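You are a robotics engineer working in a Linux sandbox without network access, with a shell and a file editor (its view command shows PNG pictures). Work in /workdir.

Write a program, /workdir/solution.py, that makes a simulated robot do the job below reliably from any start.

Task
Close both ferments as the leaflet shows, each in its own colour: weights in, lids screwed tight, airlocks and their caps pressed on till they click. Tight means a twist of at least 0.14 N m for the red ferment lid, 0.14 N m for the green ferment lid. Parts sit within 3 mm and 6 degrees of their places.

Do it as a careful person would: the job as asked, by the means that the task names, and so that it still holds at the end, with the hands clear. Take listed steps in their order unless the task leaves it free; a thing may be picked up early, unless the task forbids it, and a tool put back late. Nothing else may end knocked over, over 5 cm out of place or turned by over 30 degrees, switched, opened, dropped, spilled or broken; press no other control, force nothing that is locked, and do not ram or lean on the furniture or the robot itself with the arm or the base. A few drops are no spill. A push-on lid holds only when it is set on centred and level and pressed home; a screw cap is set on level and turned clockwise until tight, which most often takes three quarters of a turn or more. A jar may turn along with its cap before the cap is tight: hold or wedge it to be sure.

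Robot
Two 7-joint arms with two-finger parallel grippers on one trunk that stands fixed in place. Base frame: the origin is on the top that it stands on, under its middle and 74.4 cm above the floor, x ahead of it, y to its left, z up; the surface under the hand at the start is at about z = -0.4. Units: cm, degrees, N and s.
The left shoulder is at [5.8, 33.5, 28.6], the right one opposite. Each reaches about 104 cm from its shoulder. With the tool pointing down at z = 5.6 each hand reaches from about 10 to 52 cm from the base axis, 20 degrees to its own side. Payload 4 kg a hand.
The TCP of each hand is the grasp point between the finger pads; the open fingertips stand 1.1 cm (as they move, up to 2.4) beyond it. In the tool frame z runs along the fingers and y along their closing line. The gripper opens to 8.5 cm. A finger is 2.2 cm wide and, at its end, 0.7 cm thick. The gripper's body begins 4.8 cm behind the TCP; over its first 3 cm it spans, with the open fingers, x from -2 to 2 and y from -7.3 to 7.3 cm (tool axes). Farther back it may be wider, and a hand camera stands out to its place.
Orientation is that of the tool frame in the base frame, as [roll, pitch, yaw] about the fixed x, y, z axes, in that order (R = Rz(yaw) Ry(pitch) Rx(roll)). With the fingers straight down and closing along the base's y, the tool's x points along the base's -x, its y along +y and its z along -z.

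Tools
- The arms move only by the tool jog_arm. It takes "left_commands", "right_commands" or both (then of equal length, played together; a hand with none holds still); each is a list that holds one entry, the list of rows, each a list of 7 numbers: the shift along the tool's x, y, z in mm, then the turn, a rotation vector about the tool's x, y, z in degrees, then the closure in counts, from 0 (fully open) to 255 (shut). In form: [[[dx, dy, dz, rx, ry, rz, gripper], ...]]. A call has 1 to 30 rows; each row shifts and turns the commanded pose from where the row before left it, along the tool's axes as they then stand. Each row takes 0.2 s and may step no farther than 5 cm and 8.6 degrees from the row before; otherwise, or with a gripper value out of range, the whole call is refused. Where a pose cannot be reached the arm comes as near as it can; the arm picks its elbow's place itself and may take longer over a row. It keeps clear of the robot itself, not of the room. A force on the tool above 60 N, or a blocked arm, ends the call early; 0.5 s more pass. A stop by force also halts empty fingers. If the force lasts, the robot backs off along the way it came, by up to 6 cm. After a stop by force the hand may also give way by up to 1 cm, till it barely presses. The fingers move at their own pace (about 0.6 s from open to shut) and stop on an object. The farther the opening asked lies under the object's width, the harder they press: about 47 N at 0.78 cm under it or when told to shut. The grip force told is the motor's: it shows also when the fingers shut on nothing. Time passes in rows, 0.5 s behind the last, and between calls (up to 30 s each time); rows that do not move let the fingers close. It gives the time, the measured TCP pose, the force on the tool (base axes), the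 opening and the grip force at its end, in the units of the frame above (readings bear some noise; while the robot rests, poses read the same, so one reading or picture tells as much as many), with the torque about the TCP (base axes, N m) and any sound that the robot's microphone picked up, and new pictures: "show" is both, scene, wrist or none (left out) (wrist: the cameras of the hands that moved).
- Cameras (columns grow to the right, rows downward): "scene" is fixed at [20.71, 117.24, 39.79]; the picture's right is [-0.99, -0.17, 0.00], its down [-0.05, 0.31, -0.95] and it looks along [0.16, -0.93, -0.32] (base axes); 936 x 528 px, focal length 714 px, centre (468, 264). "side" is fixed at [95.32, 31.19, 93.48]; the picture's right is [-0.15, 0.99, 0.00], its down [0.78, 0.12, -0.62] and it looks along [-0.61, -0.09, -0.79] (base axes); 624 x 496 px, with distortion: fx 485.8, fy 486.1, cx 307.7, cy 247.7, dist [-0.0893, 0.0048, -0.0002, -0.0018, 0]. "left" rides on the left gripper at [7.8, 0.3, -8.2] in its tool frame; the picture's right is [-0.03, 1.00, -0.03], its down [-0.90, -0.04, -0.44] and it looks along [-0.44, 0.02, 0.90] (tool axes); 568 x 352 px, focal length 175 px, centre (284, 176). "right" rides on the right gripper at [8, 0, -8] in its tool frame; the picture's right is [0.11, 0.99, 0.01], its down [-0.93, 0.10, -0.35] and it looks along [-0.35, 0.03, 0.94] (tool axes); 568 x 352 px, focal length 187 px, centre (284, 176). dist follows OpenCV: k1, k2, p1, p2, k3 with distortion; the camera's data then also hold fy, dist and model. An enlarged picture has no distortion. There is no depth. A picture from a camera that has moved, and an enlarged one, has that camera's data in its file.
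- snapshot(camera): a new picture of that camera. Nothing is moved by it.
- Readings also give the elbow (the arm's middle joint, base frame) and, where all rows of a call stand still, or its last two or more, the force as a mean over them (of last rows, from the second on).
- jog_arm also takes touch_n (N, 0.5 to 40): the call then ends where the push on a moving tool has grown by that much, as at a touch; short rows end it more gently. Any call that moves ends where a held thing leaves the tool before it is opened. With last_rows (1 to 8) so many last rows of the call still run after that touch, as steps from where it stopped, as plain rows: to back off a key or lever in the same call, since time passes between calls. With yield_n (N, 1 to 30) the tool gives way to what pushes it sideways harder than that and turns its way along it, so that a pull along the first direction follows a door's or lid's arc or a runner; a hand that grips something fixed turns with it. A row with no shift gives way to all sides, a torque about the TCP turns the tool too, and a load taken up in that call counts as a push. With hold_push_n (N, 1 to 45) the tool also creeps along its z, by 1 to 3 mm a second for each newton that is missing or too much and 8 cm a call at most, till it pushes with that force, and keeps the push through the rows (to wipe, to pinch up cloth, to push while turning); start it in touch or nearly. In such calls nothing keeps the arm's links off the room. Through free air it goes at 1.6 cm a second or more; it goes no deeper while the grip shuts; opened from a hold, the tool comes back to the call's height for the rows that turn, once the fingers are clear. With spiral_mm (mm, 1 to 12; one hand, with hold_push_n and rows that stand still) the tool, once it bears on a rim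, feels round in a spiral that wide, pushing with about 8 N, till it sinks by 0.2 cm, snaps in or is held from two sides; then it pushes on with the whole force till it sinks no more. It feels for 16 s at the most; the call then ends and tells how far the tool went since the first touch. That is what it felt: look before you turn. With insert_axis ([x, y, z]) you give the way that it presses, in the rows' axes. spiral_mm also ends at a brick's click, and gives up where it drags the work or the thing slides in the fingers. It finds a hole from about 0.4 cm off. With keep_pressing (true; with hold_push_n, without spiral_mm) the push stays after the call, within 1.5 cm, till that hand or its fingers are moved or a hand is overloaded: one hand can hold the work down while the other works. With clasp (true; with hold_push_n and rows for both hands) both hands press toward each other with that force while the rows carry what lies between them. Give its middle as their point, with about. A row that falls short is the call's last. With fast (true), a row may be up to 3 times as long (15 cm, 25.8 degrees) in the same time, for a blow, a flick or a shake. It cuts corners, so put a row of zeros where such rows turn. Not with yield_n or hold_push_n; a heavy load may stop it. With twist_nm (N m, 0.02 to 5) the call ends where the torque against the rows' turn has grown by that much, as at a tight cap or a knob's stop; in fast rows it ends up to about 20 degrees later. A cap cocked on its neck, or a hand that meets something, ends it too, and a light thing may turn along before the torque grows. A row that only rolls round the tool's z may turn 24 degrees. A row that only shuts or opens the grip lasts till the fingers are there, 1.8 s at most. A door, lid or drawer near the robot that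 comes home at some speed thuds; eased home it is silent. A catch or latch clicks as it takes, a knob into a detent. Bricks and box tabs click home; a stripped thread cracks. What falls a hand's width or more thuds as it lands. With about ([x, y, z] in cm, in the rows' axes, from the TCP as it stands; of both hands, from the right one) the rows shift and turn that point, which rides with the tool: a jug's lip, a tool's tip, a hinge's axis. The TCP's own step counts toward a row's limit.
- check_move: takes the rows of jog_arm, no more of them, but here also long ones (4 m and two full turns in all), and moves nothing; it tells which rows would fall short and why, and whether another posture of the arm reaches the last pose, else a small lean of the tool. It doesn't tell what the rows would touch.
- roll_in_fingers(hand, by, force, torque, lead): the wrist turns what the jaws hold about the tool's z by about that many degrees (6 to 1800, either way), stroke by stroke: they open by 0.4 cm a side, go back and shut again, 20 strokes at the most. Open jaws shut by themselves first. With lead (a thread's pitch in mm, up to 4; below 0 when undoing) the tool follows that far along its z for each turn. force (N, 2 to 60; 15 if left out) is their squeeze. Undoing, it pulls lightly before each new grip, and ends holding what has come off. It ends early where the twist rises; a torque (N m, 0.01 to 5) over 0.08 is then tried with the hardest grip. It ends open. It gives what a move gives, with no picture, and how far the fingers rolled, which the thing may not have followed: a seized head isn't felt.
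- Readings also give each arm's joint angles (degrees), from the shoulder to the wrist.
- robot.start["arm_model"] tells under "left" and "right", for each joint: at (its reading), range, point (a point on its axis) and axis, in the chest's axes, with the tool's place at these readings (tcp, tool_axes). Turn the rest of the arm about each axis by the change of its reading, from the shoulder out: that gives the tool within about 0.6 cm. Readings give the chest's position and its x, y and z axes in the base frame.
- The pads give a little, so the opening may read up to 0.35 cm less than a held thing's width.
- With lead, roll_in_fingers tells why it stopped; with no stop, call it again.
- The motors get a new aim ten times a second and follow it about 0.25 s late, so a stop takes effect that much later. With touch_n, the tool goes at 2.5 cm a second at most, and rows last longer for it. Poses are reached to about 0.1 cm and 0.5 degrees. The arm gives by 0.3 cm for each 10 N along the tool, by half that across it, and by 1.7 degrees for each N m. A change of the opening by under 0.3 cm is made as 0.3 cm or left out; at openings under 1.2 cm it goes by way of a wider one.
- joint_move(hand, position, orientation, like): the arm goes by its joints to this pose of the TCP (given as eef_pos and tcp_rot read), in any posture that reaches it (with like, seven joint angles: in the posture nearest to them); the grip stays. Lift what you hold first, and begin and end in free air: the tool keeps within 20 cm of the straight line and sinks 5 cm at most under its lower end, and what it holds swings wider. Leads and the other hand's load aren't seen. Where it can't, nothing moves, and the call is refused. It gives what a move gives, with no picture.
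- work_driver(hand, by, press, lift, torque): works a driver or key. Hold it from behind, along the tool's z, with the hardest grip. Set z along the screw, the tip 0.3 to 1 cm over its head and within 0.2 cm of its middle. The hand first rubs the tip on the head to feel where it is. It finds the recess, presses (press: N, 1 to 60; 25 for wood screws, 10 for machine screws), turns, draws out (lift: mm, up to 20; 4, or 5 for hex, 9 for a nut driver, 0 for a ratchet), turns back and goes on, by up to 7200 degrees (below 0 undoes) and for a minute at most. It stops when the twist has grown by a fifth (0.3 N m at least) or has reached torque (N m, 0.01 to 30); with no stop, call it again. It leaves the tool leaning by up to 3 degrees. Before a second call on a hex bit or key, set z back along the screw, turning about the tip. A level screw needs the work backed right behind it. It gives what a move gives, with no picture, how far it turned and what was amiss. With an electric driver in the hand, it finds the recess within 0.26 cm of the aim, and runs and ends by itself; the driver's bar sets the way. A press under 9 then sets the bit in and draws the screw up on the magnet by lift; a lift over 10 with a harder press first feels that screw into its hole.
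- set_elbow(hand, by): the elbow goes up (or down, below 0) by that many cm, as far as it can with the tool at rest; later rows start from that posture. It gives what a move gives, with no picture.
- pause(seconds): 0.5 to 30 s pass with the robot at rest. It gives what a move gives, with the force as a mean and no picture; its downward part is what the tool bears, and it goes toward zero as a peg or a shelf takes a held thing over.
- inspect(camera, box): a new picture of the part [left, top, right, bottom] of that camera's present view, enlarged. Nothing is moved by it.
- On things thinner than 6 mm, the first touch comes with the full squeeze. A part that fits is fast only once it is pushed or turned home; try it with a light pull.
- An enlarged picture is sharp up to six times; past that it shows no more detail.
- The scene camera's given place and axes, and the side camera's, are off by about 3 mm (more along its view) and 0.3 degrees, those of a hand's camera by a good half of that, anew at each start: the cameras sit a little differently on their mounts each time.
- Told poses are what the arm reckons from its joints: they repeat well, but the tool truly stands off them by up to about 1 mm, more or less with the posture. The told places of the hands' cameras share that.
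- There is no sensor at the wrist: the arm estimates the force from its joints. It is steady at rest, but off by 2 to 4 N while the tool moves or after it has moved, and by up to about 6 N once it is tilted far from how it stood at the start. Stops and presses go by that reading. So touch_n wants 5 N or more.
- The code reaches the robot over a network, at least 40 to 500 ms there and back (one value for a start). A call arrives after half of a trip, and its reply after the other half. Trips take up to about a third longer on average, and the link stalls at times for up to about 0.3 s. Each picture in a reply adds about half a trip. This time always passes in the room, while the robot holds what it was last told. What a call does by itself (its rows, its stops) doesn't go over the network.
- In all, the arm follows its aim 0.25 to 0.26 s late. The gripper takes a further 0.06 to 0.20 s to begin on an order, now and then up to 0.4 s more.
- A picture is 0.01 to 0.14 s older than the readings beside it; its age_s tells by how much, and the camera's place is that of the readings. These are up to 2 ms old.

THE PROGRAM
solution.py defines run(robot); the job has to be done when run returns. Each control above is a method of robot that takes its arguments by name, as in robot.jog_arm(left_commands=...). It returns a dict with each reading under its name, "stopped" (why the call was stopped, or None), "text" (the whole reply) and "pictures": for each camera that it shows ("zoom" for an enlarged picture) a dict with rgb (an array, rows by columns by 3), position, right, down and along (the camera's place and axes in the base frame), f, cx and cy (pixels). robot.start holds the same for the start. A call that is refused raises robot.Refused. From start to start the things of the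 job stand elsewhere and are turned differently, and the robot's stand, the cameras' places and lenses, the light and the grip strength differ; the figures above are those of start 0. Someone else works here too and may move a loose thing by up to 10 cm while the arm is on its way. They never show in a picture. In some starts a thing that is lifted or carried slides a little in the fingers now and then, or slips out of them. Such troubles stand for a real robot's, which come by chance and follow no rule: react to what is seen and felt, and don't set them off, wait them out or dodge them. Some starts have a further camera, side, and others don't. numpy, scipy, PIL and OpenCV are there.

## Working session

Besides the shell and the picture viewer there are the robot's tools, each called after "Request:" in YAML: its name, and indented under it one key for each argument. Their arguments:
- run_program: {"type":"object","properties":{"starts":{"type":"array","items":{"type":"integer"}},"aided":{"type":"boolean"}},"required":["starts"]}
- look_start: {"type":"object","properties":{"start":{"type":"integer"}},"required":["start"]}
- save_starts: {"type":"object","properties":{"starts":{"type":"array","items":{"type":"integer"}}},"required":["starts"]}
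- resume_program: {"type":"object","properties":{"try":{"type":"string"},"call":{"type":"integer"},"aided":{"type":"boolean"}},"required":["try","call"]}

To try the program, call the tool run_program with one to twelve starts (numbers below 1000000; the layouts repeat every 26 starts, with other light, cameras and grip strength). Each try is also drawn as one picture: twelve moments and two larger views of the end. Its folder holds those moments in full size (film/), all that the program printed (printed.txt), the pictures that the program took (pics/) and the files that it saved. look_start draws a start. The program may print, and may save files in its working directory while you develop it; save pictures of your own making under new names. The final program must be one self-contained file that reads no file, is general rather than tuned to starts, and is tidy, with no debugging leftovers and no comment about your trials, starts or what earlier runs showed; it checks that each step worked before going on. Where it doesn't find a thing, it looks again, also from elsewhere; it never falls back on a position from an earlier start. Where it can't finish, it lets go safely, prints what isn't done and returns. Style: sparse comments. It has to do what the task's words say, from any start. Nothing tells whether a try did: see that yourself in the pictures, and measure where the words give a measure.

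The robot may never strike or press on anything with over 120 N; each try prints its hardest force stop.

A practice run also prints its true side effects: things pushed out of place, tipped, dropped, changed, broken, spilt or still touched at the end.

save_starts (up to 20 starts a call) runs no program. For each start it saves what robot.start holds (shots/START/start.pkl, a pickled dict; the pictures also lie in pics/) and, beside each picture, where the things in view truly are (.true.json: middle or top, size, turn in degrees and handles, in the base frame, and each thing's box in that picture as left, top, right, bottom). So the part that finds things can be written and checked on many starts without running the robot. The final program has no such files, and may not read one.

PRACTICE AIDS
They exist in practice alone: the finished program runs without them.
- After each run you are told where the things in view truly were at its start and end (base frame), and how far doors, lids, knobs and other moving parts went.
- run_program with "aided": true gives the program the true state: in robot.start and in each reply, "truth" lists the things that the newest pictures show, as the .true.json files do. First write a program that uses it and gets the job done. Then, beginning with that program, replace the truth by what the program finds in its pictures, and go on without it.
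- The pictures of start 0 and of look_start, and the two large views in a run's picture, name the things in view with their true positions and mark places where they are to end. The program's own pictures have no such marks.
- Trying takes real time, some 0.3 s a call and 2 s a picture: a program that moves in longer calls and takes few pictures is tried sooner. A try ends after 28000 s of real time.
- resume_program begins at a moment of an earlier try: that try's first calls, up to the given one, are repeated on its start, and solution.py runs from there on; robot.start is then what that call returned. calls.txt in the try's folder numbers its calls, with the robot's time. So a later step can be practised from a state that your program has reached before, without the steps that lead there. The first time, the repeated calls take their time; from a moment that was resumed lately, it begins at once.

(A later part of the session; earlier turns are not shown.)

```bash
cd /workdir && cat src/60_job.py
```

```text
# ---------------------------------------------------------------- the job

STATIONS = (((32, 53, 49), (34, 41, 0), 25), ((46, 28, 49), (35, 31, 0), 0), ((28, 7, 49), (32, 19, 0), 25))
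ASIDE = np.vstack([np.zeros(3), circle(4, 0, 8), circle(8.5, 1, 8), circle(10, 6, 8)])
# How far back and down a level hand may go to see past its fingers.
RETREATS = ((0, 0), (9, 1), (9, 7), (16, 7))
OVER_SEAT = ((3.5, 15), (5, 22))
BEFORE_END = ((2, 16), (5, 20), (9, 17), (9, 30), (16, 22))
CARRIERS = {None: (RING, LEVEL), 'jar': (JAR_IN_RING, SIDEWAYS), 'lid': (SHAPES['lid'], LEVEL),
            'airlock': (SHAPES['airlock'], (1, 1, 1, 0.3, 0.3, 1))}
# Where the fingertips can bear on a part: the height of its top and the opening that meets it.
TOPS = {'lid': (1.6, 3.7), 'airlock': (8.5, 2.4), 'cap': (1.3, 1.6)}
# A jar that slides in the fingers is still held by its neck.
SQUEEZE, NECK = 0.9, 5.3
TIGHT = 0.14
THREAD, THREAD_RISE, STROKE = 450, 0.5, 250
TRIES = 8


class Job:
    def __init__(self, robot):
        self.robot, self.readings = robot, dict(robot.start)
        self.hands = [Hand(robot, self.readings, side) for side in ('left', 'right')]
        self.hands[0].other, self.hands[1].other = self.hands[::-1]
        self.world = World([hand.chain.shoulder for hand in self.hands])
        self.surveys, self.lost = 0, True

    # ------------------------------------------------------------ moving about

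    def unwind(self, hand):
        """Rows let the shoulder wind up by degrees; set it back where there is room to."""
        joints = hand.read('joint angles')
        if abs(joints[2]) > 25 and clearance(self.world, hand, np.linspace(joints, hand.posture, 7)).min() > 1.5:
            hand.swing_to(hand.pose, hand.posture)

    def drive(self, hand, postures, by_joints):
        """Go through the postures leg by leg; tell whether the arm kept to them."""
        for first in range(0, len(postures) - 1, 16):
            leg = postures[first:first + 17]
            path = hand.chain.forward(leg)
            # Rows leave it open which way a straight wrist will bend.
            if by_joints or np.abs(leg[:, 5]).min() < 10:
                stopped = any(hand.swing_to(path[i], leg[i]) for i in range(len(leg) - 1, 0, -4)[::-1])
            else:
                stopped = hand.follow(path)
            if stopped:
                raise Lost(f'the {hand.side} hand met something on its way')
            if not hand.pose.near(path[-1], 0.9, 1.5):
                return False
            self.unwind(hand)
        return True

    def travel(self, hand, goal):
        chain = hand.chain
        for by_joints in (False, True, False):
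            postures = np.vstack([chain.nearest(goal, hand.posture), chain.easiest(goal)])
            posture = postures[np.argmin(chain.strain(postures) + [0, 1])]
            if chain.slack(posture) < 0:
                break
            if self.drive(hand, route(self.world, hand, posture), by_joints):
                return
        raise Setback(f'out of reach for the {hand.side} hand')

    def park(self, hand):
        place = np.array([18, 72, 40]) * hand.mirror
        rest = Pose(place, frame(-UP, place - hand.chain.shoulder))
        if not hand.pose.near(rest, 3, 12):
            self.travel(hand, rest)

    def ease(self, hand, goal, speed=1.5, touch=8):
        """Move gently toward the goal till something is touched; return how far it still is."""
        way = unit(goal.p - hand.pose.p)
        for _ in range(4):
            before = hand.pose.p
            if not hand.line(goal, speed, touch_n=touch) or (hand.pose.p - before) @ way < 0.1:
                break
        return (goal.p - hand.pose.p) @ way

    # ------------------------------------------------------------ looking

    def survey(self):
        """Look over the whole bench, from a little elsewhere each time."""
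        panoramas, triples = [], []
        elsewhere = min(self.surveys, 1) * 5 * direction(90, 137 * (self.surveys - 1))
        self.surveys += 1
        for hand in self.hands:
            if hand.pose.p[2] < 35:
                hand.line(Pose(at_height(hand.pose.p, 37), hand.pose.rot))
        for hand in self.hands:
            self.park(hand.other)
            hand.opening = OPEN
            for eye, aim, pitch in STATIONS:
                rot = frame(np.subtract(aim, eye) * hand.mirror, X) @ turn(Y, 10)
                eye = eye * hand.mirror + elsewhere
                self.travel(hand, Pose(eye - rot @ hand.mount.p, rot))
                if hand.correction is ORIGIN:
                    hand.calibrate()
                panoramas.append(hand.panorama())
                rot = rot @ turn(Y, pitch)
                triples.append([])
                for shift in (0, -7 * X, 7 * Y * hand.mirror):
                    hand.line(Pose(eye + shift - rot @ hand.mount.p, rot))
                    triples[-1].append(hand.snapshot())
        self.world.read_furniture(panoramas)
        self.world.read_parts(panoramas)
        del panoramas
        self.world.read_clutter([surface_points(triple, self.world.table) for triple in triples])
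        self.lost = False

    def onlooker(self, point, rings):
        """The hand that looks most easily at this point, open and with the other out of its way."""
        hand = min(self.hands, key=lambda hand: np.sort(effort(hand, overlooks(hand, point, rings)))[25])
        self.park(hand.other)
        hand.grip(OPEN)
        return hand

    def watch(self, hand, shape, pose, tools, count=2, margin=1.2, without=(), endwise=False):
        views = []
        for tool in vantages(self.world, hand, shape, pose, tools, count, [hand.part, *without], endwise):
            self.travel(hand, tool)
            views.append(hand.look(shape, pose, margin))
        return views

    def hunt(self, part):
        """Search the surroundings of where the part was last, and failing that the whole bench."""
        if part.pose:
            spot, rings = Pose(at_height(part.middle, self.world.table + THICK)), [(5, 39), (14, 39)]
            hand = self.onlooker(spot.p, rings)
            views = self.watch(hand, PATCH, spot, overlooks(hand, spot.p, rings), 3, without=self.world.parts.values())
            fit = self.world.seek(part, views, spot.p[:2, None] + [-17, 17])
            if fit.match > 0.85 * part.shape.sure:
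                part.pose, part.astray = fit.pose, False
                return
        self.survey()
        if not part.pose:
            raise Setback(f'the {part} is not in sight')

    def confirm(self, part, views):
        """Measure a loose part in close views; tell whether it is still there in the last of them."""
        shape = part.shape
        ways = [part.pose] if part.lies_either_way else [part.pose, flipped(shape, part.pose)]
        fits = [polish(shape, way, views) for way in ways]
        fit = max(fits, key=lambda fit: fit.match - 0.1 * (fit.pose.axis[2] < -0.2))
        fit = refine(shape, fit.pose, views, start=0.1)
        newest = refine(shape, fit.pose, views[-1:], FIXED, start=0.05)
        if min(fit.match, 1.3 * newest.match) < shape.sure or tint_of(shape, fit.pose, part.colour, views) < 0.15:
            return False
        pose = part.pose = fit.pose
        if shape.ends_alike and not part.lies_either_way:
            mouth_up = pose if pose.axis[2] < 0 else flipped(shape, pose)
            pose = mouth_up if openness(shape, mouth_up, views) > 0 else flipped(shape, mouth_up)
        if angle(pose.axis, UP) < (1.5 if part.kind == 'airlock' else 7):
            pose = refine(shape, Pose(pose.at(shape.height / 2) - shape.height / 2 * UP), views, LEVEL, start=0.1).pose
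        part.pose = pose
        return pose.p[2] - shape.underside(pose.axis) > self.world.table - 0.7

    def tell_ends(self, part):
        """Look at both ends of a lying part, and turn its pose round if need be."""
        shape, ways, views = part.shape, [part.pose, flipped(part.shape, part.pose)], []
        for way in ways:
            point = part.middle - (11 + shape.height / 2) * way.axis
            hand = self.onlooker(point, BEFORE_END)
            tools = overlooks(hand, point, BEFORE_END)
            views += self.watch(hand, shape, way, tools, 1, shape.height / 3 + 0.5, [part], endwise=True)
        if shape.ends_alike:
            scores = [openness(shape, track(shape, way, [view], 0.5, 6).pose, [view]) for way, view in zip(ways, views)]
        else:
            scores = [track(shape, way, views, starts=5).match for way in ways]
        part.pose = ways[np.argmax(scores)]

    def check_load(self, hand):
        shape = hand.part.shape
        fit = fit_held(shape, hand.pose, hand.held, hand.look(shape, hand.load, with_load=False))
        if fit.match < 0.85 * shape.sure:
            raise Setback(f'the {hand.part} has slid in the fingers')
        hand.held = hand.pose.inverse() @ fit.pose

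    def check_carrier(self, hand, part, hover):
        """Measure what the part goes onto, with the arm that brings it."""
        world, carrier = self.world, self.world.carrier(part)
        shape, loose = CARRIERS[SEATS[part.kind][0]]
        pose = carrier.pose if carrier else world.ring(part.ferment)
        ahead = at_height(hover.axis, 0)
        tools = hover.shifted(np.vstack([ASIDE - back * ahead - down * norm(ahead) * UP for back, down in RETREATS]))
        fit = realign(shape, pose, self.watch(hand, shape, pose, tools, without=world.stack(part.ferment)), loose)
        if fit.match < shape.sure:
            raise Lost(f'the place for the {part} is not where it was')
        shift = fit.pose.p - pose.p
        for other in world.stack(part.ferment):
            other.pose = fit.pose if other is carrier else other.pose.shifted(shift)
        if not carrier:
            world.stand = world.stand.shifted(shift)

    def is_seated(self, hand, part):
        shape, seat = part.shape, self.world.seat(part)
        hand.grip(OPEN)
        tools = overlooks(hand, seat.at(shape.height), OVER_SEAT)
        views = self.watch(hand, shape, seat, tools, without=[part, *self.world.stack(part.ferment)])
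        if part.kind == 'bell':
            airlock = self.world.carrier(part)
            airlock.pose = realign(airlock.shape, airlock.pose, views, SIDEWAYS).pose
        fit = refine(shape, self.world.seat(part), views, SIDEWAYS)
        if fit.match < 0.75 * shape.sure or norm(fit.pose.p - self.world.seat(part).p) > 0.5:
            return False
        part.pose = fit.pose
        return True

    # ------------------------------------------------------------ taking and setting down

    def approach(self, part):
        """Get a hand over the part, looking closely, till plan and sight agree."""
        if part.lies_either_way:
            self.tell_ends(part)
        pick, views = choose_pick(self.world, self.hands, part), []
        hand = pick.hand
        self.park(hand.other)
        hand.opening = OPEN
        for count in (3 if part.kind == 'jar' else 2, 1, 1):
            views = views[-2:] + self.watch(hand, part.shape, part.pose, pick.hover.shifted(ASIDE), count, 1.5, [part])
            if not self.confirm(part, views):
                part.false_places.append(part.middle)
                raise Setback(f'the {part} is not where it was')
            pick = choose_pick(self.world, [hand], part)
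            if hand.pose.near(pick.hover, 12, 35):
                break
        self.travel(hand, pick.hover)
        return pick

    def take(self, part):
        pick = self.approach(part)
        hand, grasp, shape = pick.hand, pick.grasp, part.shape
        hand.opening = pick.opening
        above = pick.tool.advanced(-max(reach(pick.opening) - grasp.held.place(shape.cloud)[:, 2].min() + 0.8, 2))
        hand.trim(above)
        last = refine(shape, part.pose, [hand.look(shape, part.pose)], RESTING, Pose(part.middle), 0.1)
        if last.match < 0.6 * shape.sure:
            raise Setback(f'the {part} has moved')
        if self.ease(hand, pick.tool, 2.5) > 0.35:
            part.bumps.extend(pick.tool.place(fingertips(grasp.width)))
            raise Setback(f'the fingers met something beside the {part}')
        hand.grip(min(grasp.width, NECK) - SQUEEZE)
        if not -0.5 < hand.width - grasp.width < 0.15:
            part.bumps.extend(pick.tool.place(fingertips(grasp.width)))
            raise Setback(f'the fingers did not close on the {part}')
        part.bumps.clear()
        foot = (hand.pose.inverse() @ part.pose).p
        hand.part, hand.held, hand.taken_at = part, Pose(foot * [1, 0, 1], grasp.held.rot), hand.pose
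        hand.line(hand.pose.shifted(5 * UP), 6)
        return pick

    def let_go(self, hand, slack=1.4, clear=3.0):
        """Open the fingers and draw them back clear of the part."""
        back = reach(hand.width) - hand.held.place(hand.part.shape.cloud)[:, 2].min()
        hand.release(hand.width + slack)
        hand.line(hand.pose.advanced(-back - clear), 6)

    def put(self, hand, tool):
        self.travel(hand, tool.shifted(5 * UP))
        if self.ease(hand, tool.shifted(0.7 * UP), 2.5) < 0.3:
            self.ease(hand, tool.shifted(-0.5 * UP), 1, 6)
        self.let_go(hand, 2.4)

    def set_down(self, hand):
        """Set the held part down in a free place; tell whether it stands as it was held."""
        part = hand.part
        with contextlib.suppress(Setback):
            self.check_load(hand)
        spots = free_spots(self.world, hand, part)
        _, tool, rest = resting_place(self.world, hand, part, hand.held, hand.width, spots)
        if tool is None:
            raise Setback(f'no room to set the {part} down')
        self.put(hand, tool)
        upright, part.pose = angle(part.pose.axis, UP) < 10, rest
        return upright

    # ------------------------------------------------------------ fitting

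    def line_up(self, hand):
        """Bring the held part just over its seat; return the tool's pose with the part let in."""
        world, part = self.world, hand.part
        goal = goal_of(world, part, hand.held, hand.width)
        _, tool = fitting(world, hand, part, hand.held, hand.width)
        rise = part.entry - (goal.p - world.seat(part).p) @ goal.axis
        self.check_carrier(hand, part, tool.shifted((rise + 4) * UP))
        for gap in (2.5, 0.7):
            goal = goal_of(world, part, hand.held, hand.width)
            tool = Pose(goal.p, swing(hand.load.axis, goal.axis) @ hand.load.rot) @ hand.held.inverse()
            if gap > 1:
                self.travel(hand, tool.shifted((rise + gap) * goal.axis))
                self.check_load(hand)
        hand.trim(tool.shifted((rise + gap) * goal.axis))
        return tool

    def shortfall(self, hand):
        seat = self.world.seat(hand.part)
        return (hand.load.p - seat.p) @ seat.axis

    def lower_in(self, hand, tool):
        part = hand.part
        over = 0 if part.kind == 'bell' else 0.1
        if self.ease(hand, tool.shifted(-over * UP), 1.2) > over + 0.35:
            return False
        if part.kind != 'jar':
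            hand.trim(Pose(at_height(tool.p, hand.pose.p[2] + over), tool.rot))
        self.let_go(hand, 0.55 if part.kind == 'weight' else 1.4)
        if not self.is_seated(hand, part):
            raise Setback(f'the {part} does not sit in its place')
        return True

    def walk(self, hand, bell, move):
        """Shift a bell inside its airlock: one fingertip tips it a little and pivots it on its rim."""
        opening, tipping = 3.5, 0.15 * unit(np.cross(UP, move))
        from_tip = Pose(np.array([0, opening / 2 + 0.5, reach(opening)])).inverse()
        top = self.world.seat(bell).at(bell.shape.height)
        tools = Pose(top - (move + tipping) / 2, frame(-UP, tipping)).spun([0, 180]) @ from_tip
        costs = effort(hand, tools) + crowding(self.world, tools, opening, [bell, *self.world.stack(bell.ferment)])
        tool, hand.opening = tools[costs.argmin()], opening
        self.travel(hand, tool.advanced(-5))
        hand.trim(tool.advanced(-2))
        if self.ease(hand, tool.advanced(0.4), 0.8, 5) < 0.8:
            rows = np.arange(25)[:, None]
            pressed, tipped, pivoted = ramp(rows, 0, 3), ramp(rows, 3, 7) - ramp(rows, 19, 24), ramp(rows, 8, 18)
            tips = (hand.pose @ from_tip.inverse()).shifted(pivoted * move + tipped * tipping - 0.14 * pressed * UP)
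            hand.follow(tips.spun(-pivoted[:, 0] * np.degrees(norm(move) / bell.shape.radius)) @ from_tip)
        hand.line(hand.pose.advanced(-0.5), 0.5)
        self.lift_off(hand)

    def centre(self, bell):
        hand = min(self.hands, key=lambda hand: norm(hand.pose.p - bell.middle))
        for leeway in np.linspace(0.15, 0.24, 7):
            move = at_height(self.world.seat(bell).p - bell.pose.p, 0)
            if norm(move) < leeway:
                return
            self.walk(hand, bell, move)
            if not self.is_seated(hand, bell):
                break
        raise Setback(f'the {bell} does not come to the middle')

    def bear_on(self, hand, part):
        """Set the fingertips on top of a part; return how far it stands above its seat."""
        top, opening = TOPS[part.kind]
        tool = Pose(self.world.seat(part).at(top + reach(opening)), frame(-UP, hand.pose.rot[:, 0] + 0.01 * X))
        hand.grip(opening)
        if not hand.pose.near(tool, 6, 10):
            tool = tool.spun(YAWS[effort(hand, tool.spun(YAWS)).argmin()])
            self.travel(hand, tool.advanced(-3))
        hand.trim(tool.advanced(-1))
        self.ease(hand, tool.advanced(0.6), 1)
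        return hand.pose.p[2] - tool.p[2]

    def lift_off(self, hand):
        clear = hand.pose.advanced(-4.5)
        if hand.line(clear, 8):
            hand.line(clear, 8)

    def wind_back(self, hand, lid, wanted):
        """Turn the empty hand back till it has this much room clockwise; return what it has."""
        for _ in range(2):
            back = min(wanted - turning_room(self.world, hand, lid), turning_room(self.world, hand, lid, -1))
            if back > 10:
                rows = int(back / 20) + 1
                hand.jog([[0, 0, 0, 0, 0, -back / rows]] * rows)
        self.unwind(hand)
        return turning_room(self.world, hand, lid)

    def wind(self, hand, lid, degrees):
        """Turn the lid clockwise by its rim, stroke by stroke, pressing it on its thread."""
        grasp, seat = GRASPS['lid'][0], self.world.seat(lid)
        while degrees > 1:
            hand.grip(grasp.width + 1.4)
            stroke = degrees / np.ceil(degrees / STROKE)
            stroke = min(stroke, max(self.wind_back(hand, lid, stroke + 20), 40))
            foot = at_height(seat.p, seat.p[2] + np.clip(lid.pose.p[2] - seat.p[2], 0, THREAD_RISE))
            hand.trim(Pose(foot + grasp.held.p[2] * UP, frame(-UP, hand.pose.rot[:, 0])))
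            hand.grip(grasp.width - SQUEEZE)
            hand.part, hand.held = lid, grasp.held
            axis = Pose(hand.load.p)
            turns = axis.spun(-np.linspace(0, stroke, int(stroke / 8) + 2)) @ axis.inverse()
            hand.follow(turns @ hand.pose, hold_push_n=13)
            self.let_go(hand, clear=2.5)
            degrees -= stroke

    def tighten(self, hand, lid):
        """Wedge the jar in its ring by bearing on the lid while turning it; return the twist and its height."""
        def twist(**options):
            hand.jog([[0, 0, 0, 0, 0, 3]] * 4, **options)
            return hand.read('moment')[2]

        room = self.wind_back(hand, lid, 190)
        idle = np.mean([twist() for _ in range(4)])
        height, torques = self.bear_on(hand, lid), [0]
        for _ in range(np.clip(room // 12 - 4, 5, 10)):
            torque = twist(hold_push_n=35, keep_pressing=True) - idle
            if hand.read('contact_force')[2] > 25:
                torques.append(torque)
            if len(torques) > 4 and np.mean(torques[-3:]) > 1.8 * TIGHT:
                break
        self.lift_off(hand)
        return np.mean(torques[-3:]), height

    def screw_on(self, hand, tool):
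        lid = hand.part
        # Let go just short of its thread, the lid centres itself without jolting the weight in the jar.
        if self.ease(hand, tool.shifted((THREAD_RISE + 0.4) * UP), 0.8) > 0.25:
            return False
        self.let_go(hand, clear=2.5)
        for degrees, margin, leeway in ((THREAD + 15, 1.5, 0.3), (STROKE, 1.25, 0.4), (THREAD, 1, 0.55)):
            with contextlib.suppress(Setback):
                self.wind(hand, lid, degrees)
                torque, height = self.tighten(hand, lid)
                if torque > margin * TIGHT and height < leeway:
                    return True
        lid.tries = TRIES
        raise Setback(f'the {lid} does not come tight')

    def press_on(self, hand, tool):
        part, hand.clicked = hand.part, False
        self.ease(hand, tool, 0.8)
        if self.shortfall(hand) > part.entry - 0.25 and not hand.clicked:
            return False
        way = (-self.world.seat(part).axis @ hand.pose.rot).tolist()
        for force in (15, 24):
            if not hand.clicked:
                hand.jog(np.zeros((6, 6)), hold_push_n=force, insert_axis=way)
        self.let_go(hand)
        if not hand.clicked:
            self.bear_on(hand, part)
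            for force in (32, 45, 45):
                if not hand.clicked:
                    hand.jog(np.zeros((8, 6)), hold_push_n=force)
            self.lift_off(hand)
        if not hand.clicked:
            raise Setback(f'the {part} does not click')
        return True

    def fit(self, part):
        for _ in range(4):
            pick = self.take(part)
            if pick.rest is None:
                break
            if not self.set_down(pick.hand):
                self.hunt(part)
        else:
            raise Setback(f'the {part} does not come to lie so that it can be fitted')
        hand = pick.hand
        join = {'lid': self.screw_on, 'airlock': self.press_on, 'cap': self.press_on}.get(part.kind, self.lower_in)
        for _ in range(3):
            if join(hand, self.line_up(hand)):
                return
            hand.line(hand.pose.shifted((part.entry + 2) * UP), 5)
        raise Setback(f'the {part} does not go in')

    # ------------------------------------------------------------ the whole

    def free(self, hand):
        """Put down whatever the hand holds, and get it clear."""
        if hand.part:
            with contextlib.suppress(Setback, self.robot.Refused):
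                self.set_down(hand)
        if hand.part:
            with contextlib.suppress(Setback, self.robot.Refused):
                self.put(hand, hand.taken_at)
        if hand.part:
            with contextlib.suppress(Dropped):
                self.ease(hand, hand.pose.shifted((self.world.table - hand.pose.p[2]) * UP), 2)
            hand.release(hand.width + 1.4)
        if hand.pose.p[2] < self.world.table + 26:
            hand.grip(hand.width + 0.6)
            hand.line(hand.pose.advanced(-5), 8)

    def fell_in(self, part):
        """Whether a part that only has to lie in its place has got there by itself."""
        seat = self.world.seat(part)
        if part.kind in TOPS or not part.pose or norm((part.middle - seat.p)[:2]) > 2:
            return False
        return self.is_seated(self.onlooker(seat.at(part.shape.height), OVER_SEAT), part)

    def attempt(self, part):
        after_survey = self.lost
        try:
            if self.lost:
                self.survey()
            if not self.fell_in(part):
                if part.astray:
                    self.hunt(part)
                self.fit(part)
            if part.kind == 'bell':
                self.centre(part)
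            part.pose, part.fitted = self.world.seat(part), True
        except (Setback, self.robot.Refused) as setback:
            print(f'Setback: {setback}.')
            part.tries, part.astray = part.tries + 1, True
            for hand in self.hands:
                self.free(hand)
            self.lost |= isinstance(setback, Lost) or part.tries % 3 == 0
            if isinstance(setback, Lost) and after_survey and part.kind == 'weight':
                self.world.carrier(part).fitted = False

    def next_part(self):
        undone = [part for part in self.world.parts.values() if not part.fitted]
        given_up = {part.ferment for part in undone if part.tries >= TRIES}
        return next((part for part in undone if part.ferment not in given_up), None)

    def review(self, cap):
        """See that a finished ferment still stands with its cap on."""
        with contextlib.suppress(Setback, self.robot.Refused):
            cap.fitted = cap.fitted and self.is_seated(self.onlooker(cap.middle, OVER_SEAT), cap)

    def run(self):
        while part := self.next_part():
            self.attempt(part)
        for colour in COLOURS:
            self.review(self.world.parts[colour, 'cap'])
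        for hand in self.hands:
            with contextlib.suppress(Setback, self.robot.Refused):
                self.park(hand)
        undone = [str(part) for part in self.world.parts.values() if not part.fitted]
        print(f"Not done: {', '.join(undone)}." if undone else 'Both ferments are closed.')


def run(robot):
    Job(robot).run()
```

View /workdir/runs/049_start303/film.png

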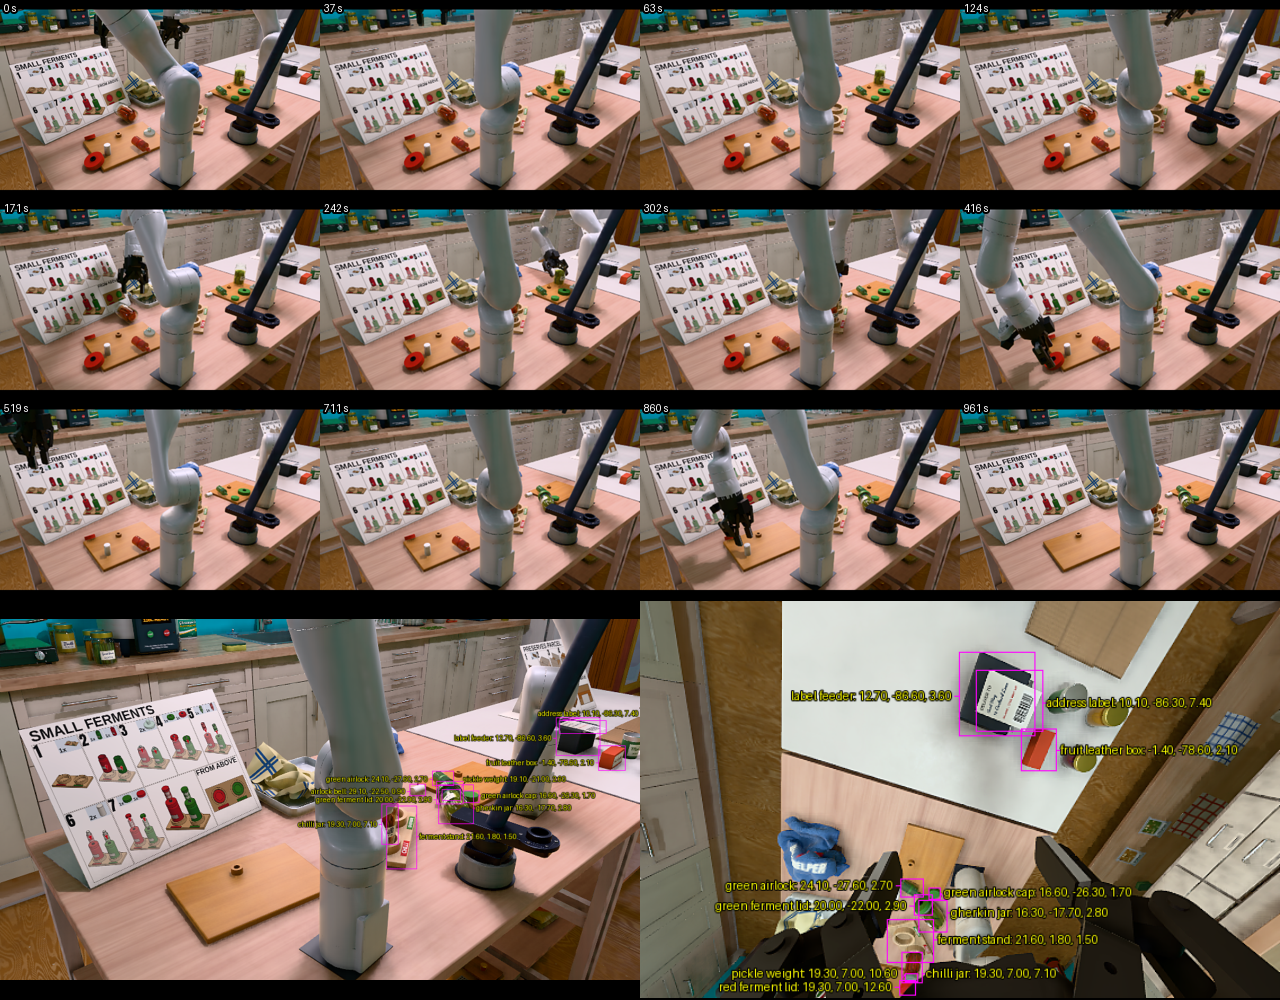

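```bash
cd /workdir && sed -n 270,470p runs/049_start303/calls.txt | awk '{printf "%s:%s:%s ", $1,$2,$4} END{print ""}'; cat src/40_hand.py
```

```text
270:432.0:joint_move 271:432.3:inspect 272:434.1:jog_arm 273:434.2:inspect 274:435.9:jog_arm 275:436.1:inspect 276:437.7:jog_arm 277:438.5:jog_arm 278:439.4:jog_arm 279:441.4:jog_arm 280:442.5:jog_arm 281:443.9:jog_arm 282:444.8:jog_arm 283:444.9:check_move 284:445.1:check_move 285:447.2:jog_arm 286:447.4:check_move 287:447.6:check_move 288:448.6:jog_arm 289:448.8:check_move 290:450.2:jog_arm 291:451.1:jog_arm 292:451.9:jog_arm 293:453.5:jog_arm 294:460.2:jog_arm 295:461.7:jog_arm 296:463.2:jog_arm 297:464.0:jog_arm 298:464.2:check_move 299:464.3:check_move 300:467.8:jog_arm 301:467.9:check_move 302:468.1:check_move 303:469.9:jog_arm 304:470.1:check_move 305:471.5:jog_arm 306:472.3:jog_arm 307:473.2:jog_arm 308:474.9:jog_arm 309:481.6:jog_arm 310:483.1:jog_arm 311:484.5:jog_arm 312:484.7:check_move 313:484.8:check_move 314:487.1:jog_arm 315:487.2:check_move 316:487.4:check_move 317:488.7:jog_arm 318:488.9:check_move 319:490.3:jog_arm 320:491.8:jog_arm 321:493.2:jog_arm 322:494.7:jog_arm 323:496.0:jog_arm 324:496.8:jog_arm 325:497.6:jog_arm 326:498.5:jog_arm 327:500.6:jog_arm 328:501.8:jog_arm 329:503.8:jog_arm 330:505.2:jog_arm 331:506.7:jog_arm 332:508.1:jog_arm 333:509.1:jog_arm 334:510.3:jog_arm 335:518.9:jog_arm 336:523.4:joint_move 337:526.4:jog_arm 338:530.6:jog_arm 339:530.7:inspect 340:532.1:jog_arm 341:532.3:inspect 342:538.3:jog_arm 343:540.0:jog_arm 344:540.8:jog_arm 345:540.9:inspect 346:542.9:jog_arm 347:544.6:jog_arm 348:546.3:jog_arm 349:546.4:inspect 350:551.9:jog_arm 351:553.5:jog_arm 352:555.9:jog_arm 353:557.8:jog_arm 354:559.5:jog_arm 355:561.1:jog_arm 356:564.0:jog_arm 357:564.2:inspect 358:565.6:jog_arm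 359:565.8:inspect 360:567.2:jog_arm 361:569.1:jog_arm 362:569.9:jog_arm 363:570.8:jog_arm 364:570.9:inspect 365:572.5:jog_arm 366:573.7:jog_arm 367:575.4:jog_arm 368:578.1:jog_arm 369:580.2:joint_move 370:580.3:inspect 371:582.3:jog_arm 372:582.5:inspect 373:584.1:jog_arm 374:584.2:inspect 375:585.9:jog_arm 376:586.7:jog_arm 377:587.5:jog_arm 378:589.8:jog_arm 379:590.9:jog_arm 380:592.3:jog_arm 381:593.1:jog_arm 382:593.3:check_move 383:593.5:check_move 384:595.3:jog_arm 385:595.5:check_move 386:595.6:check_move 387:596.7:jog_arm 388:596.8:check_move 389:598.4:jog_arm 390:599.3:jog_arm 391:600.1:jog_arm 392:601.2:jog_arm 393:607.9:jog_arm 394:609.6:jog_arm 395:611.0:jog_arm 396:611.9:jog_arm 397:612.0:check_move 398:612.2:check_move 399:615.7:jog_arm 400:615.8:check_move 401:616.0:check_move 402:617.4:jog_arm 403:622.6:joint_move 404:622.8:check_move 405:624.2:jog_arm 406:625.1:jog_arm 407:625.9:jog_arm 408:627.2:jog_arm 409:633.8:jog_arm 410:635.1:jog_arm 411:635.2:check_move 412:635.4:check_move 413:636.4:jog_arm 414:636.6:check_move 415:636.7:check_move 416:636.9:check_move 417:639.0:jog_arm 418:639.8:jog_arm 419:640.6:jog_arm 420:641.7:jog_arm 421:645.5:jog_arm 422:646.8:jog_arm 423:647.0:check_move 424:647.1:check_move 425:649.2:jog_arm 426:649.4:check_move 427:649.5:check_move 428:649.7:check_move 429:651.5:jog_arm 430:652.4:jog_arm 431:653.2:jog_arm 432:654.5:jog_arm 433:657.3:jog_arm 434:658.4:jog_arm 435:659.8:jog_arm 436:662.1:jog_arm 437:666.2:jog_arm 438:669.0:joint_move 439:671.5:jog_arm 440:674.5:jog_arm 441:674.6:inspect 442:674.9:inspect 443:675.1:inspect 444:675.3:inspect 445:677.7:jog_arm 446:677.8:snapshot 447:679.1:jog_arm 448:679.3:snapshot 449:681.6:jog_arm 450:681.7:snapshot 451:684.5:jog_arm 452:684.6:inspect 453:684.9:inspect 454:685.1:inspect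 455:685.3:inspect 456:687.1:jog_arm 457:687.2:snapshot 458:688.7:jog_arm 459:688.9:snapshot 460:690.4:jog_arm 461:690.5:snapshot 462:693.7:jog_arm 463:693.9:inspect 464:694.1:inspect 465:694.3:inspect 466:694.5:inspect 467:696.1:jog_arm 468:696.3:snapshot 469:697.6:jog_arm 470:697.8:snapshot 
# ---------------------------------------------------------------- one arm

class Hand:
    """One arm with its gripper and camera. `held` is the pose of its `part` in the tool frame."""

    def __init__(self, robot, readings, side):
        self.robot, self.readings, self.side = robot, readings, side
        self.chain = Chain(readings['arm_model'][side], readings['chest position'], readings['chest axes'])
        self.mirror = np.array([1, np.sign(self.chain.shoulder[1]), 1])
        picture = readings['pictures'][side]
        self.mount = self.pose.inverse() @ camera_of(picture)
        self.f, self.centre = picture['f'], np.array([picture['cx'], picture['cy']])
        self.correction, self.opening = ORIGIN, OPEN
        self.other = self.part = self.held = self.taken_at = None
        self.clicked = False

    def read(self, name):
        return np.array(self.readings[f'{self.side}_{name}'])

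    @property
    def pose(self):
        return Pose(self.read('eef_pos'), Rotation.from_euler('xyz', self.read('tcp_rot'), degrees=True).as_matrix())

    @property
    def load(self):
        return self.pose @ self.held

    @property
    def width(self):
        return float(self.read('gripper_width'))

    @property
    def posture(self):
        return self.chain.nearest(self.pose, self.read('joint angles'))[0]

    @property
    def roll(self):
        """How far the wrist is turned clockwise."""
        return self.read('joint angles')[6] * np.sign(self.chain.axes[6] @ self.chain.rot[:, 2])

    @property
    def cloud(self):
        """Points on the gripper and its load, in the tool frame."""
        load = [self.held.place(self.part.shape.cloud)] if self.part else []
        return np.vstack(tool_blocks(max(self.width, self.opening)) + load)

    def note(self, reply):
        self.readings.update(reply)
        self.clicked |= bool(re.search('heard:.*(snap|click)', reply['text']))
        if self.part and ('left the tool' in reply['text'] or self.width < self.opening + 0.12):
            part = self.part
            part.pose, self.part, self.held = self.load, None, None
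            raise Dropped(f'the {part} slipped out')
        return reply['stopped']

    def commands(self, steps):
        closure = round(255 * (1 - np.clip(self.opening / OPEN, 0, 1)))
        return {f'{self.side}_commands': [[[*map(float, step), closure] for step in steps]]}

    def playable(self, steps):
        """How many of these rows the arm can play before its joints or the robot itself are in the way."""
        short = re.search(r'fall short: rows? (\d+)', self.robot.check_move(**self.commands(steps))['text'])
        return int(short[1]) - 1 if short else len(steps)

    def jog(self, steps, **options):
        """Play rows of shifts and turns; return why they stopped early, if they did."""
        for first in range(0, len(steps), 30):
            if stop := self.note(self.robot.jog_arm(**self.commands(steps[first:first + 30]), **options)):
                return stop
        return None

    def follow(self, path, **options):
        """Play a path whose first pose stands for the present one."""
        starts = Pose(np.vstack([self.pose.p, path.p[1:-1]]), np.concatenate([[self.pose.rot], path.rot[1:-1]]))
        steps = starts.inverse() @ path[1:]
        return self.jog(np.c_[10 * steps.p, Rotation.from_matrix(steps.rot).as_rotvec(degrees=True)], **options)

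    def line(self, goal, speed=15.0, **options):
        start = self.pose
        spin = Rotation.from_matrix(start.rot.T @ goal.rot).as_rotvec(degrees=True)
        shares = np.linspace(0, 1, 2 + int(max(norm(goal.p - start.p) / speed / 0.2, norm(spin) / 8)))[:, None]
        turns = Rotation.from_rotvec(shares * spin, degrees=True).as_matrix()
        return self.follow(Pose(start.p + shares * (goal.p - start.p), start.rot @ turns), **options)

    def swing_to(self, goal, posture):
        """Go by the joints; return why that stopped early, if it did. The arm stays put if it finds no way."""
        angles = Rotation.from_matrix(goal.rot @ turn(Y, 0.01)).as_euler('xyz', degrees=True)
        try:
            return self.note(self.robot.joint_move(hand=self.side, position=goal.p.tolist(),
                                                   orientation=angles.tolist(), like=posture.tolist()))
        except self.robot.Refused:
            return None

    def trim(self, goal):
        """Go straight to the goal, and take up what is left of the move."""
        for _ in range(3):
            if not self.pose.near(goal, 0.04, 0.3):
                self.line(goal, 6)
        if not self.pose.near(goal, 0.3, 2):
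            raise Setback(f'the {self.side} hand is kept from its place')

    def grip(self, opening):
        self.opening = min(opening, OPEN)
        self.jog(np.zeros((1, 6)))

    def release(self, opening):
        if self.part:
            self.part.pose = self.load
        self.part = self.held = None
        self.grip(opening)

    def enlarge(self, middle, zoom):
        size = np.rint(2 * self.centre / zoom)
        corner = np.clip(np.rint(middle - size / 2), 0, 2 * self.centre - size)
        box = [int(value) for value in (*corner, *(corner + size))]
        return self.robot.inspect(camera=self.side, box=box)['pictures']['zoom']

    def picture_of(self, cloud):
        local = (self.pose @ self.mount).inverse().place(cloud)
        pixels = self.f * local[:, :2] / np.maximum(local[:, 2:], 1) + self.centre
        low, high = pixels.min(0), pixels.max(0)
        return self.enlarge((low + high) / 2, np.clip((2 * self.centre / (high - low)).min(), 1.2, 5.5))

    def view(self, picture, with_load=False):
        """The picture with the gripper masked out, and with_load its part too."""
        view = View(picture, self.correction)
        for block in tool_blocks(self.width)[:9]:
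            view.hide(self.pose.place(block))
        if self.part and with_load:
            for r, low, high in self.part.shape.body:
                view.hide(self.load.place(np.vstack([circle(r + 0.1, low - 0.1), circle(r + 0.1, high)])))
        return view

    def look(self, shape, pose, margin=1.2, with_load=True):
        cloud = (pose.place(shape.cloud)[:, None] + circle(margin, 0, 6)).reshape(-1, 3)
        return self.view(self.picture_of(cloud), with_load)

    def would_see(self, tools, points):
        """Which points would be in the picture with the tool at each of these poses."""
        camera, (columns, rows) = self.pose @ self.mount, 2 * self.centre.astype(int)
        blank = dict(zip(('right', 'down', 'along'), camera.rot.T), position=camera.p, f=self.f,
                     cx=self.centre[0], cy=self.centre[1], rgb=np.zeros((rows, columns, 3)))
        return self.view(blank, True).shows((self.pose @ tools.inverse()).place(points))

    def snapshot(self):
        return self.view(self.robot.snapshot(camera=self.side)['pictures'][self.side])

    def panorama(self):
        middles = self.centre * grid([0.685, 1.315], [0.333, 0.953])
        return self.view(stitch([self.enlarge(middle, 3) for middle in middles]))

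    def calibrate(self):
        self.grip(OPEN)
        pads = [self.pose.place(grid([-2, 2], side * np.array([3.5, 5.8]), [-2, 2])) for side in (1, -1)]
        correction, match = camera_correction(self.pose, [View(self.picture_of(pad)) for pad in pads])
        if match > 0.7:
            self.correction = correction
```

```bash
cd /workdir && cat dev/logx.py dev/rec.py dev/debug.py; cat tmp/res.py; cat lg.sh sm.sh; grep -n "def turning_room" -A32 src/50_plan.py
```

```text
import pickle, time, sys
_lf = open('log.txt', 'a')
def print(*a, **k):
    with np.printoptions(precision=2, suppress=True, linewidth=200):
        _lf.write(' '.join(f'{x:.2f}' if isinstance(x, float) else str(x) for x in a) + '\n'); _lf.flush()
class Rec:
    def __init__(s, robot):
        s._r = robot; s.start = robot.start; s.Refused = robot.Refused; s._f = open('rec.pkl', 'wb'); s.n = 0; s.truth = {}; s._put('start', {}, robot.start)
    def _put(s, name, kw, r):
        for t in r.get('truth', []): s.truth[t['name']] = [u for u in r['truth'] if u['name'] == t['name']]
        r = dict(r); r['pictures'] = {k: dict(c, rgb=cv2.imencode('.png', c['rgb'])[1]) for k, c in r.get('pictures', {}).items()}
        pickle.dump((name, kw, r), s._f); s._f.flush()
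    def __getattr__(s, name):
        def call(**kw):
            s.n += 1
            try: r = getattr(s._r, name)(**kw)
            except s.Refused as e:
                s._put(name, kw, {'refused': str(e)}); print('REFUSED', name, e); raise
            s._put(name, kw, r); return r
        return call
import os, traceback
cv2.setNumThreads(1)
_J = {'fits': []}
def _name(p): return {'jar': {'red': 'chilli jar', 'green': 'gherkin jar'}[p.ferment], 'weight': 'pickle weight', 'bell': 'airlock bell', 'lid': p.ferment + ' ferment lid', 'airlock': p.ferment + ' airlock', 'cap': p.ferment + ' airlock cap'}[p.kind]
def _true(p, pose=None):
    pose = pose or p.pose; ts = _J['robot'].truth.get(_name(p))
    return min(ts, key=lambda t: norm(pose.at(p.shape.height / 2) - t['centre'])) if ts and pose else None
def _err(p, pose=None):
    pose = pose or p.pose; t = _true(p, pose)
    if pose is None: return 'NONE'
    m = pose.at(p.shape.height / 2)
    with np.printoptions(precision=2, suppress=True):
        return f'at {m} tilt {angle(pose.axis, UP):.1f}' + (f" err {m - t['centre']} true tilt {t['tilt']}" if t else '')
_refine = refine
def refine(shape, pose, views, *a, **k):
    f = _refine(shape, pose, views, *a, **k); _J.setdefault('fits', []).append((shape, f, views)); del _J['fits'][:-6]; return f
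def _crop(v, shape, pose, size=300):
    P, px, n, l = v.trace(shape, pose); lo, hi = px.min(0), px.max(0); c = (lo + hi) / 2; h = (hi - lo).max() * .62; k = size / 2 / h
    im = cv2.warpAffine(np.clip(v.rgb, 0, 255).astype(np.uint8)[..., ::-1].copy(), np.c_[np.eye(2) * k, size / 2 - k * c], (size, size), flags=cv2.INTER_CUBIC)
    for q in px[(l > 0) & v.shows(P)]: cv2.circle(im, tuple(int(round(x * 16)) for x in (q - c) * k + size / 2), 16, (255, 0, 0), -1, cv2.LINE_AA, 4)
    return im
def _draw(tag, pose=None):
    shape, f, views = _J['fits'][-1]; views = _J.pop('views', views); os.makedirs('dbg', exist_ok=True); n = _J['robot'].n
    h = _J.get('hand'); name = [k for k, s in SHAPES.items() if s is shape]
    with open('fits.pkl', 'ab') as o: pickle.dump(dict(tag=tag, n=n, shape=name and name[0], pose=_plain(pose or f.pose), prior=_plain(_J.pop('prior', None)), tool=h and _plain(h.pose), match=f.match, part=str(_J.get('part')), truth=dict(_J['robot'].truth),
        views=[dict(rgb=cv2.imencode('.png', np.uint8(np.clip(v.rgb, 0, 255)))[1], clear=cv2.imencode('.png', v.clear)[1], position=v.eye, right=v.axes[0], down=v.axes[1], along=v.axes[2], f=v.f, cx=v.centre[0] + .5, cy=v.centre[1] + .5) for v in views]), o)
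    for i, v in enumerate(views):
        im = _crop(v, shape, pose or f.pose)
        for c, w in (((0, 0, 0), 3), ((255, 255, 255), 1)): cv2.putText(im, f'{n} {tag}', (2, 14), 0, .5, c, w)
        cv2.imwrite(f'dbg/{n:04d}_{tag}_{i}.png', im)
def _ms(n): return 'm ' + ' '.join(f'{f.match:.2f}' for _, f, _ in _J['fits'][-n:])
def _hook(cls, name, after=None, before=None):
    f = getattr(cls, name)
    def g(self, *a, **k):
        if before: before(self, *a, **k)
        try: r = f(self, *a, **k)
        except Setback as e:
            if after and name in ('jog', 'check_carrier', 'check_load'): after(self, 'EXC', *a, **k)
            raise
        if after: after(self, r, *a, **k)
        return r
    setattr(cls, name, g)
def _t(): return f"[{_J['robot'].n} {_J['job'].readings['clock']:.0f}s]"
def _jog(h, r, steps, **k):
    ex = [x for x in h.readings['text'].split('\n') if not x.startswith(('left_', 'right_', 'chest', 'clock')) and 'joints allow' not in x and 'head pan' not in x and x.strip()]
    if k or r or ex or not np.any(steps): print('      ', _t(), h.side[0], len(steps), {a: b for a, b in k.items() if a != 'insert_axis'} or '', h.pose.p, 'F', h.read('contact_force'), 'Mz', float(h.read('moment')[2]), 'w', h.width, float(h.read('gripper_force')), 'j7', int(h.read('joint angles')[6]), ex or '', *(['short', float(_J['job'].shortfall(h))] if h.part and k else []))
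_hook(Hand, 'jog', _jog)
_hook(Hand, 'swing_to', before=lambda h, g, q: h.pose.near(g, .1, 1) or print('   SWING', _t(), h.pose.p, g.p, q, h.read('joint angles')))
_hook(Hand, 'calibrate', lambda h, r: print('calib', h.side, h.correction.p, _ms(1)))
def _sv(j, r):
    print(_t(), 'survey table', j.world.table, 'stand', j.world.stand.p, len(j.world.boards))
    for p in j.world.parts.values():
        t = _true(p)
        if not t or norm(p.middle - t['centre']) > .5 or abs(angle(p.pose.axis, UP) - t['tilt']) > 6: print('  ', p, _err(p))
_hook(Job, 'survey', _sv)
def _cf(j, r, p, views): print('   confirm', _t(), r, _J.pop('tr', ''), _ms(3), _err(p), _J.pop('open', '')); _J['views'] = views; _draw('loc-' + p.kind, p.pose if r else None)
_hook(Job, 'confirm', _cf, lambda *a: _J.update(fits=[], tr=[]))
_hook(Job, 'tell_ends', lambda j, r, p: print('   ends', _t(), _err(p), _J.pop('tr', '')), lambda *a: _J.update(tr=[]))
_track = track
def track(*a, **k):
    f = _track(*a, **k); _J['tr'] = (_J.get('tr', []) + [round(float(f.match), 2)])[-2:]; return f
_hook(Job, 'hunt', lambda j, r, p: print('   HUNT', _t(), p, _err(p)))
def _sk(w, f, p, views, area=None):
    if len(views) > 4: return
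    f = f.pose and f
    print('   seek', f and (_err(p, f.pose), round(float(f.match), 2)), [(t['centre'], t['tilt']) for t in _J['robot'].truth.get(_name(p), [])])
    _J['fits'].append((p.shape, f or Fit(p.pose, 0), views)); _J.update(part=p, prior=p.pose); _draw('seek-' + p.kind)
_hook(World, 'seek', _sk)
def _cl(j, r, h): d = _J['held'].inverse() @ h.held; print('   load', _t(), r or '', _ms(3), 'moved', h.held.p - _J['held'].p, angle(d.axis, UP), _err(h.part, h.load)); _draw('held-' + h.part.kind, h.load)
_hook(Job, 'check_load', _cl, lambda j, h: _J.update(held=h.held, hand=h, prior=h.load))
_realign = realign
def realign(shape, pose, views, loose):
    f = _realign(shape, pose, views, loose); _J['fits'].append((shape, f, views)); return f
def _cc(j, r, h, p, hover): c = j.world.carrier(p); print('   carrier', _t(), r or '', _ms(2), 'moved', j.world.seat(p).p - _J['seat'].p, _err(c) if c else ''); _draw('for-' + p.kind)
_hook(Job, 'check_carrier', _cc, lambda j, h, p, hv: _J.update(seat=j.world.seat(p)))
def _ap(j, k, p): print('   pick', _t(), k.hand.side, 'cost', k.cost, 'lean', angle(k.grasp.held.axis, -UP), 'tooltilt', angle(k.tool.axis, -UP), 'open', k.opening, 'STAGE' if k.rest else '', k.hand.read('joint angles').round())
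_hook(Job, 'approach', _ap)
_hook(Job, 'take', lambda j, k, p: print('   taken', _ms(1)))
def _ft(j, r, p):
    c = j.world.carrier(p); t = _true(p); u = _true(c) if c else None
    if t and (u or not c):
        base = np.array(u['centre']) - c.shape.height / 2 * UP if c else j.world.ring(p.ferment).p
        print('   DONE', _t(), 'true foot on carrier', np.array(t['centre']) - p.shape.height / 2 * UP - base, 'tilt', t['tilt'], 'yaw', t['yaw'], u and u['yaw'])
_hook(Job, 'fit', _ft, lambda j, p: (print(_t(), f'{time.time() - _J["t0"]:.0f}r', '==', p), _save(j), _J.update(part=p)))
def _save(j):
    import gzip
    with gzip.open(f"state_{_J['robot'].n}.pkl", 'wb', 1) as f: pickle.dump(_plain({'world': j.world, 'hands': j.hands, 'readings': {k: v for k, v in j.readings.items() if k != 'pictures'}}), f)
def _plain(o):
    if isinstance(o, (list, tuple)): return type(o)(map(_plain, o))
    if isinstance(o, dict): return {k: _plain(v) for k, v in o.items()}
    if isinstance(o, np.ndarray) and o.size > 1e6: return np.float16(np.minimum(o, 7))
    if type(o).__name__ in globals() and hasattr(o, '__dict__'): return {'__cls': type(o).__name__, **{k: _plain(v) for k, v in vars(o).items() if k not in ('robot', 'readings', 'other')}}
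    return o
def _rich(o):
    if isinstance(o, (list, tuple)): return type(o)(map(_rich, o))
    if isinstance(o, np.ndarray) and o.dtype == np.float16: return np.float32(o)
    if isinstance(o, dict):
        d = {k: _rich(v) for k, v in o.items()}
        if '__cls' not in d: return d
        r = object.__new__(globals()[d.pop('__cls')]); vars(r).update({'bumps': [], **d} if 'false_places' in d else d); return r
    return o
def _restore(robot, fn):
    import gzip
    d = _rich(pickle.load(gzip.open(fn))); first = pickle.load(open(os.path.dirname(fn) + '/first.pkl', 'rb'))
    now, robot.start = robot.start, first; j = Job(robot); j.readings.update(d['readings']); j.readings.update(now); j.world = d['world']
    for h, g in zip(j.hands, d['hands']): vars(h).update(vars(g))
    j.lost = False; j.surveys = 1; robot.n = int(fn.split('_')[-1][:-4]); return j
_open = openness
def openness(s, p, vs):
    r = _open(s, p, vs); _J['open'] = f'open {r:.2f} ' + _ms(2)
    if abs(p.axis[2]) < .5: print('   end', _J.pop('open')); _draw('end', p)
    return r
def _cs(j, r, h, p): print('   seated', _t(), r, _ms(1), p.pose.p - j.world.seat(p).p); _draw('in-' + p.kind)
_hook(Job, 'is_seated', _cs)
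def _tg(j, r, h, p): print('   tight', _t(), np.array(r), 'turned', (_J['rel'] - _rel(j, p) - 200) % 360 + 200 if _true(p) else '')
def _rel(j, p): return _true(p) and _true(p)['yaw'] - _true(j.world.carrier(p))['yaw']
_hook(Job, 'tighten', _tg, lambda j, h, p: _true(p) and print('   wound', (_J['rel'] - _rel(j, p) - 200) % 360 + 200))
_hook(Job, 'screw_on', None, lambda j, h, t: _J.update(rel=_rel(j, h.part)))
def run(robot):
    _J['t0'] = time.time(); _J['robot'] = robot if hasattr(type(robot), 'replay') else Rec(robot); _J['job'] = _restore(_J['robot'], RESUME) if 'RESUME' in globals() else Job(_J['robot']); pickle.dump(_J['robot'].start, open('first.pkl', 'wb'))
    try: _J['job'].run()
    except (Exception, SystemExit): print('CRASH', traceback.format_exc().replace('\n', '\n>'))
    print(_t(), 'END', time.time() - _J['t0'])
RESUME='/workdir/runs/040_start205/state_254.pkl'
#!/bin/bash
# lg.sh rundir [width] [v]  (v: with jog lines)
cat runs/$1/log.txt | grep -v '^  File\|^    [a-z~^]\|^ *[~^]*$' | { [ -n "$3" ] && cat || grep -v '^       \[' ; } | sed "s/; the commanded pose.*got//; s/ ([a-z]* hand): the force on the tool changed by as much as was asked/ TOUCH/; s/ferment's //; s/{'touch_n': \([0-9]*\)}/t\1/; s/  */ /g" | cut -c1-${2:-220}
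#!/bin/bash
# short view of runs
for d in runs/$1; do echo "#### $d"; ./lg.sh ${d#runs/} ${2:-190} | grep -v '^calib\|^ taken\|^ confirm.*True\|^ load \[[0-9 s]*\] m\|^ carrier \[[0-9 s]*\] m\|^ seated.*True\|^ DONE\|^ pick\|r ==\|^ wound\|^ end open'; grep -h 'out of reach\|heard: [^s]\|blocked\|above 60' $d/log.txt | cut -c8-300 | head -5; done
237:def turning_room(world, hand, lid, way=1):
238-    """How far the tool can turn over the lid: clockwise, or with way = -1 back."""
239-    steps = np.arange(5, 161 - way * hand.roll, 5)
240-    body = np.vstack(tool_blocks(OPEN)[6:-1])
241-    swept = hand.pose.spun(way * np.r_[0, steps]).place(body)
242-    gaps = world.gaps(swept, [lid, *world.stack(lid.ferment)], posts=False).min(1)
243-    room = 5 * np.cumprod(gaps[1:] > min(gaps[0] - 0.1, 0.7)).sum()
244-    down = [0, 0, 10 * (hand.pose.p - world.seat(lid).at(3))[2], 0, 0, 0]
245-    turns = hand.playable([down] + [[0, 0, 0, 0, 0, 15 * way]] * (room // 15 + 2)) - 1
246-    return np.clip(15 * turns - 10, 0, room)
247-
248-
249-def overlooks(hand, point, rings):
250-    """Tool poses, fingers down, that have the camera on these rings (radius, height) over the point."""
251-    eyes = point + np.vstack([circle(radius, height, 8) for radius, height in rings])
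252-    tools = Pose(eyes)[:, None] @ ORIGIN.spun(YAWS[::3]) @ Pose(np.zeros(3), DOWN) @ Pose(-hand.mount.p)
253-    return tools.flat
254-
255-
256-def vantages(world, hand, shape, pose, tools, count, without, endwise):
257-    """Tool poses, out of these, from which the shape is best seen from different sides, or endwise its foot."""
258-    points = pose.place(shape.ring_points)
259-    eyes = (tools @ hand.mount).p
260-    seen = np.mean(hand.would_see(tools, points) & ~world.hides(points, eyes, without), axis=1)
261-    costs = effort(hand, tools) + 0.02 * norm(tools.p - tools.p.mean(0)) + 3 * (1 - seen + ramp(seen, 0.3, 0))
262-    gaps = world.gaps(tools.place(hand.cloud), [hand.part])
263-    costs += np.where(gaps.min(1) > 0.8, pinch(gaps, 3, 4), np.inf)
264-    costs += 3 * endwise * ramp(angle(pose.p - eyes, pose.axis), 60, 80)
265-    if np.isinf(costs.min()):
266-        raise Setback(f'no room for the {hand.side} hand to look')
267-    chosen = []
268-    for _ in range(count):
269-        chosen.append(costs.argmin())
```

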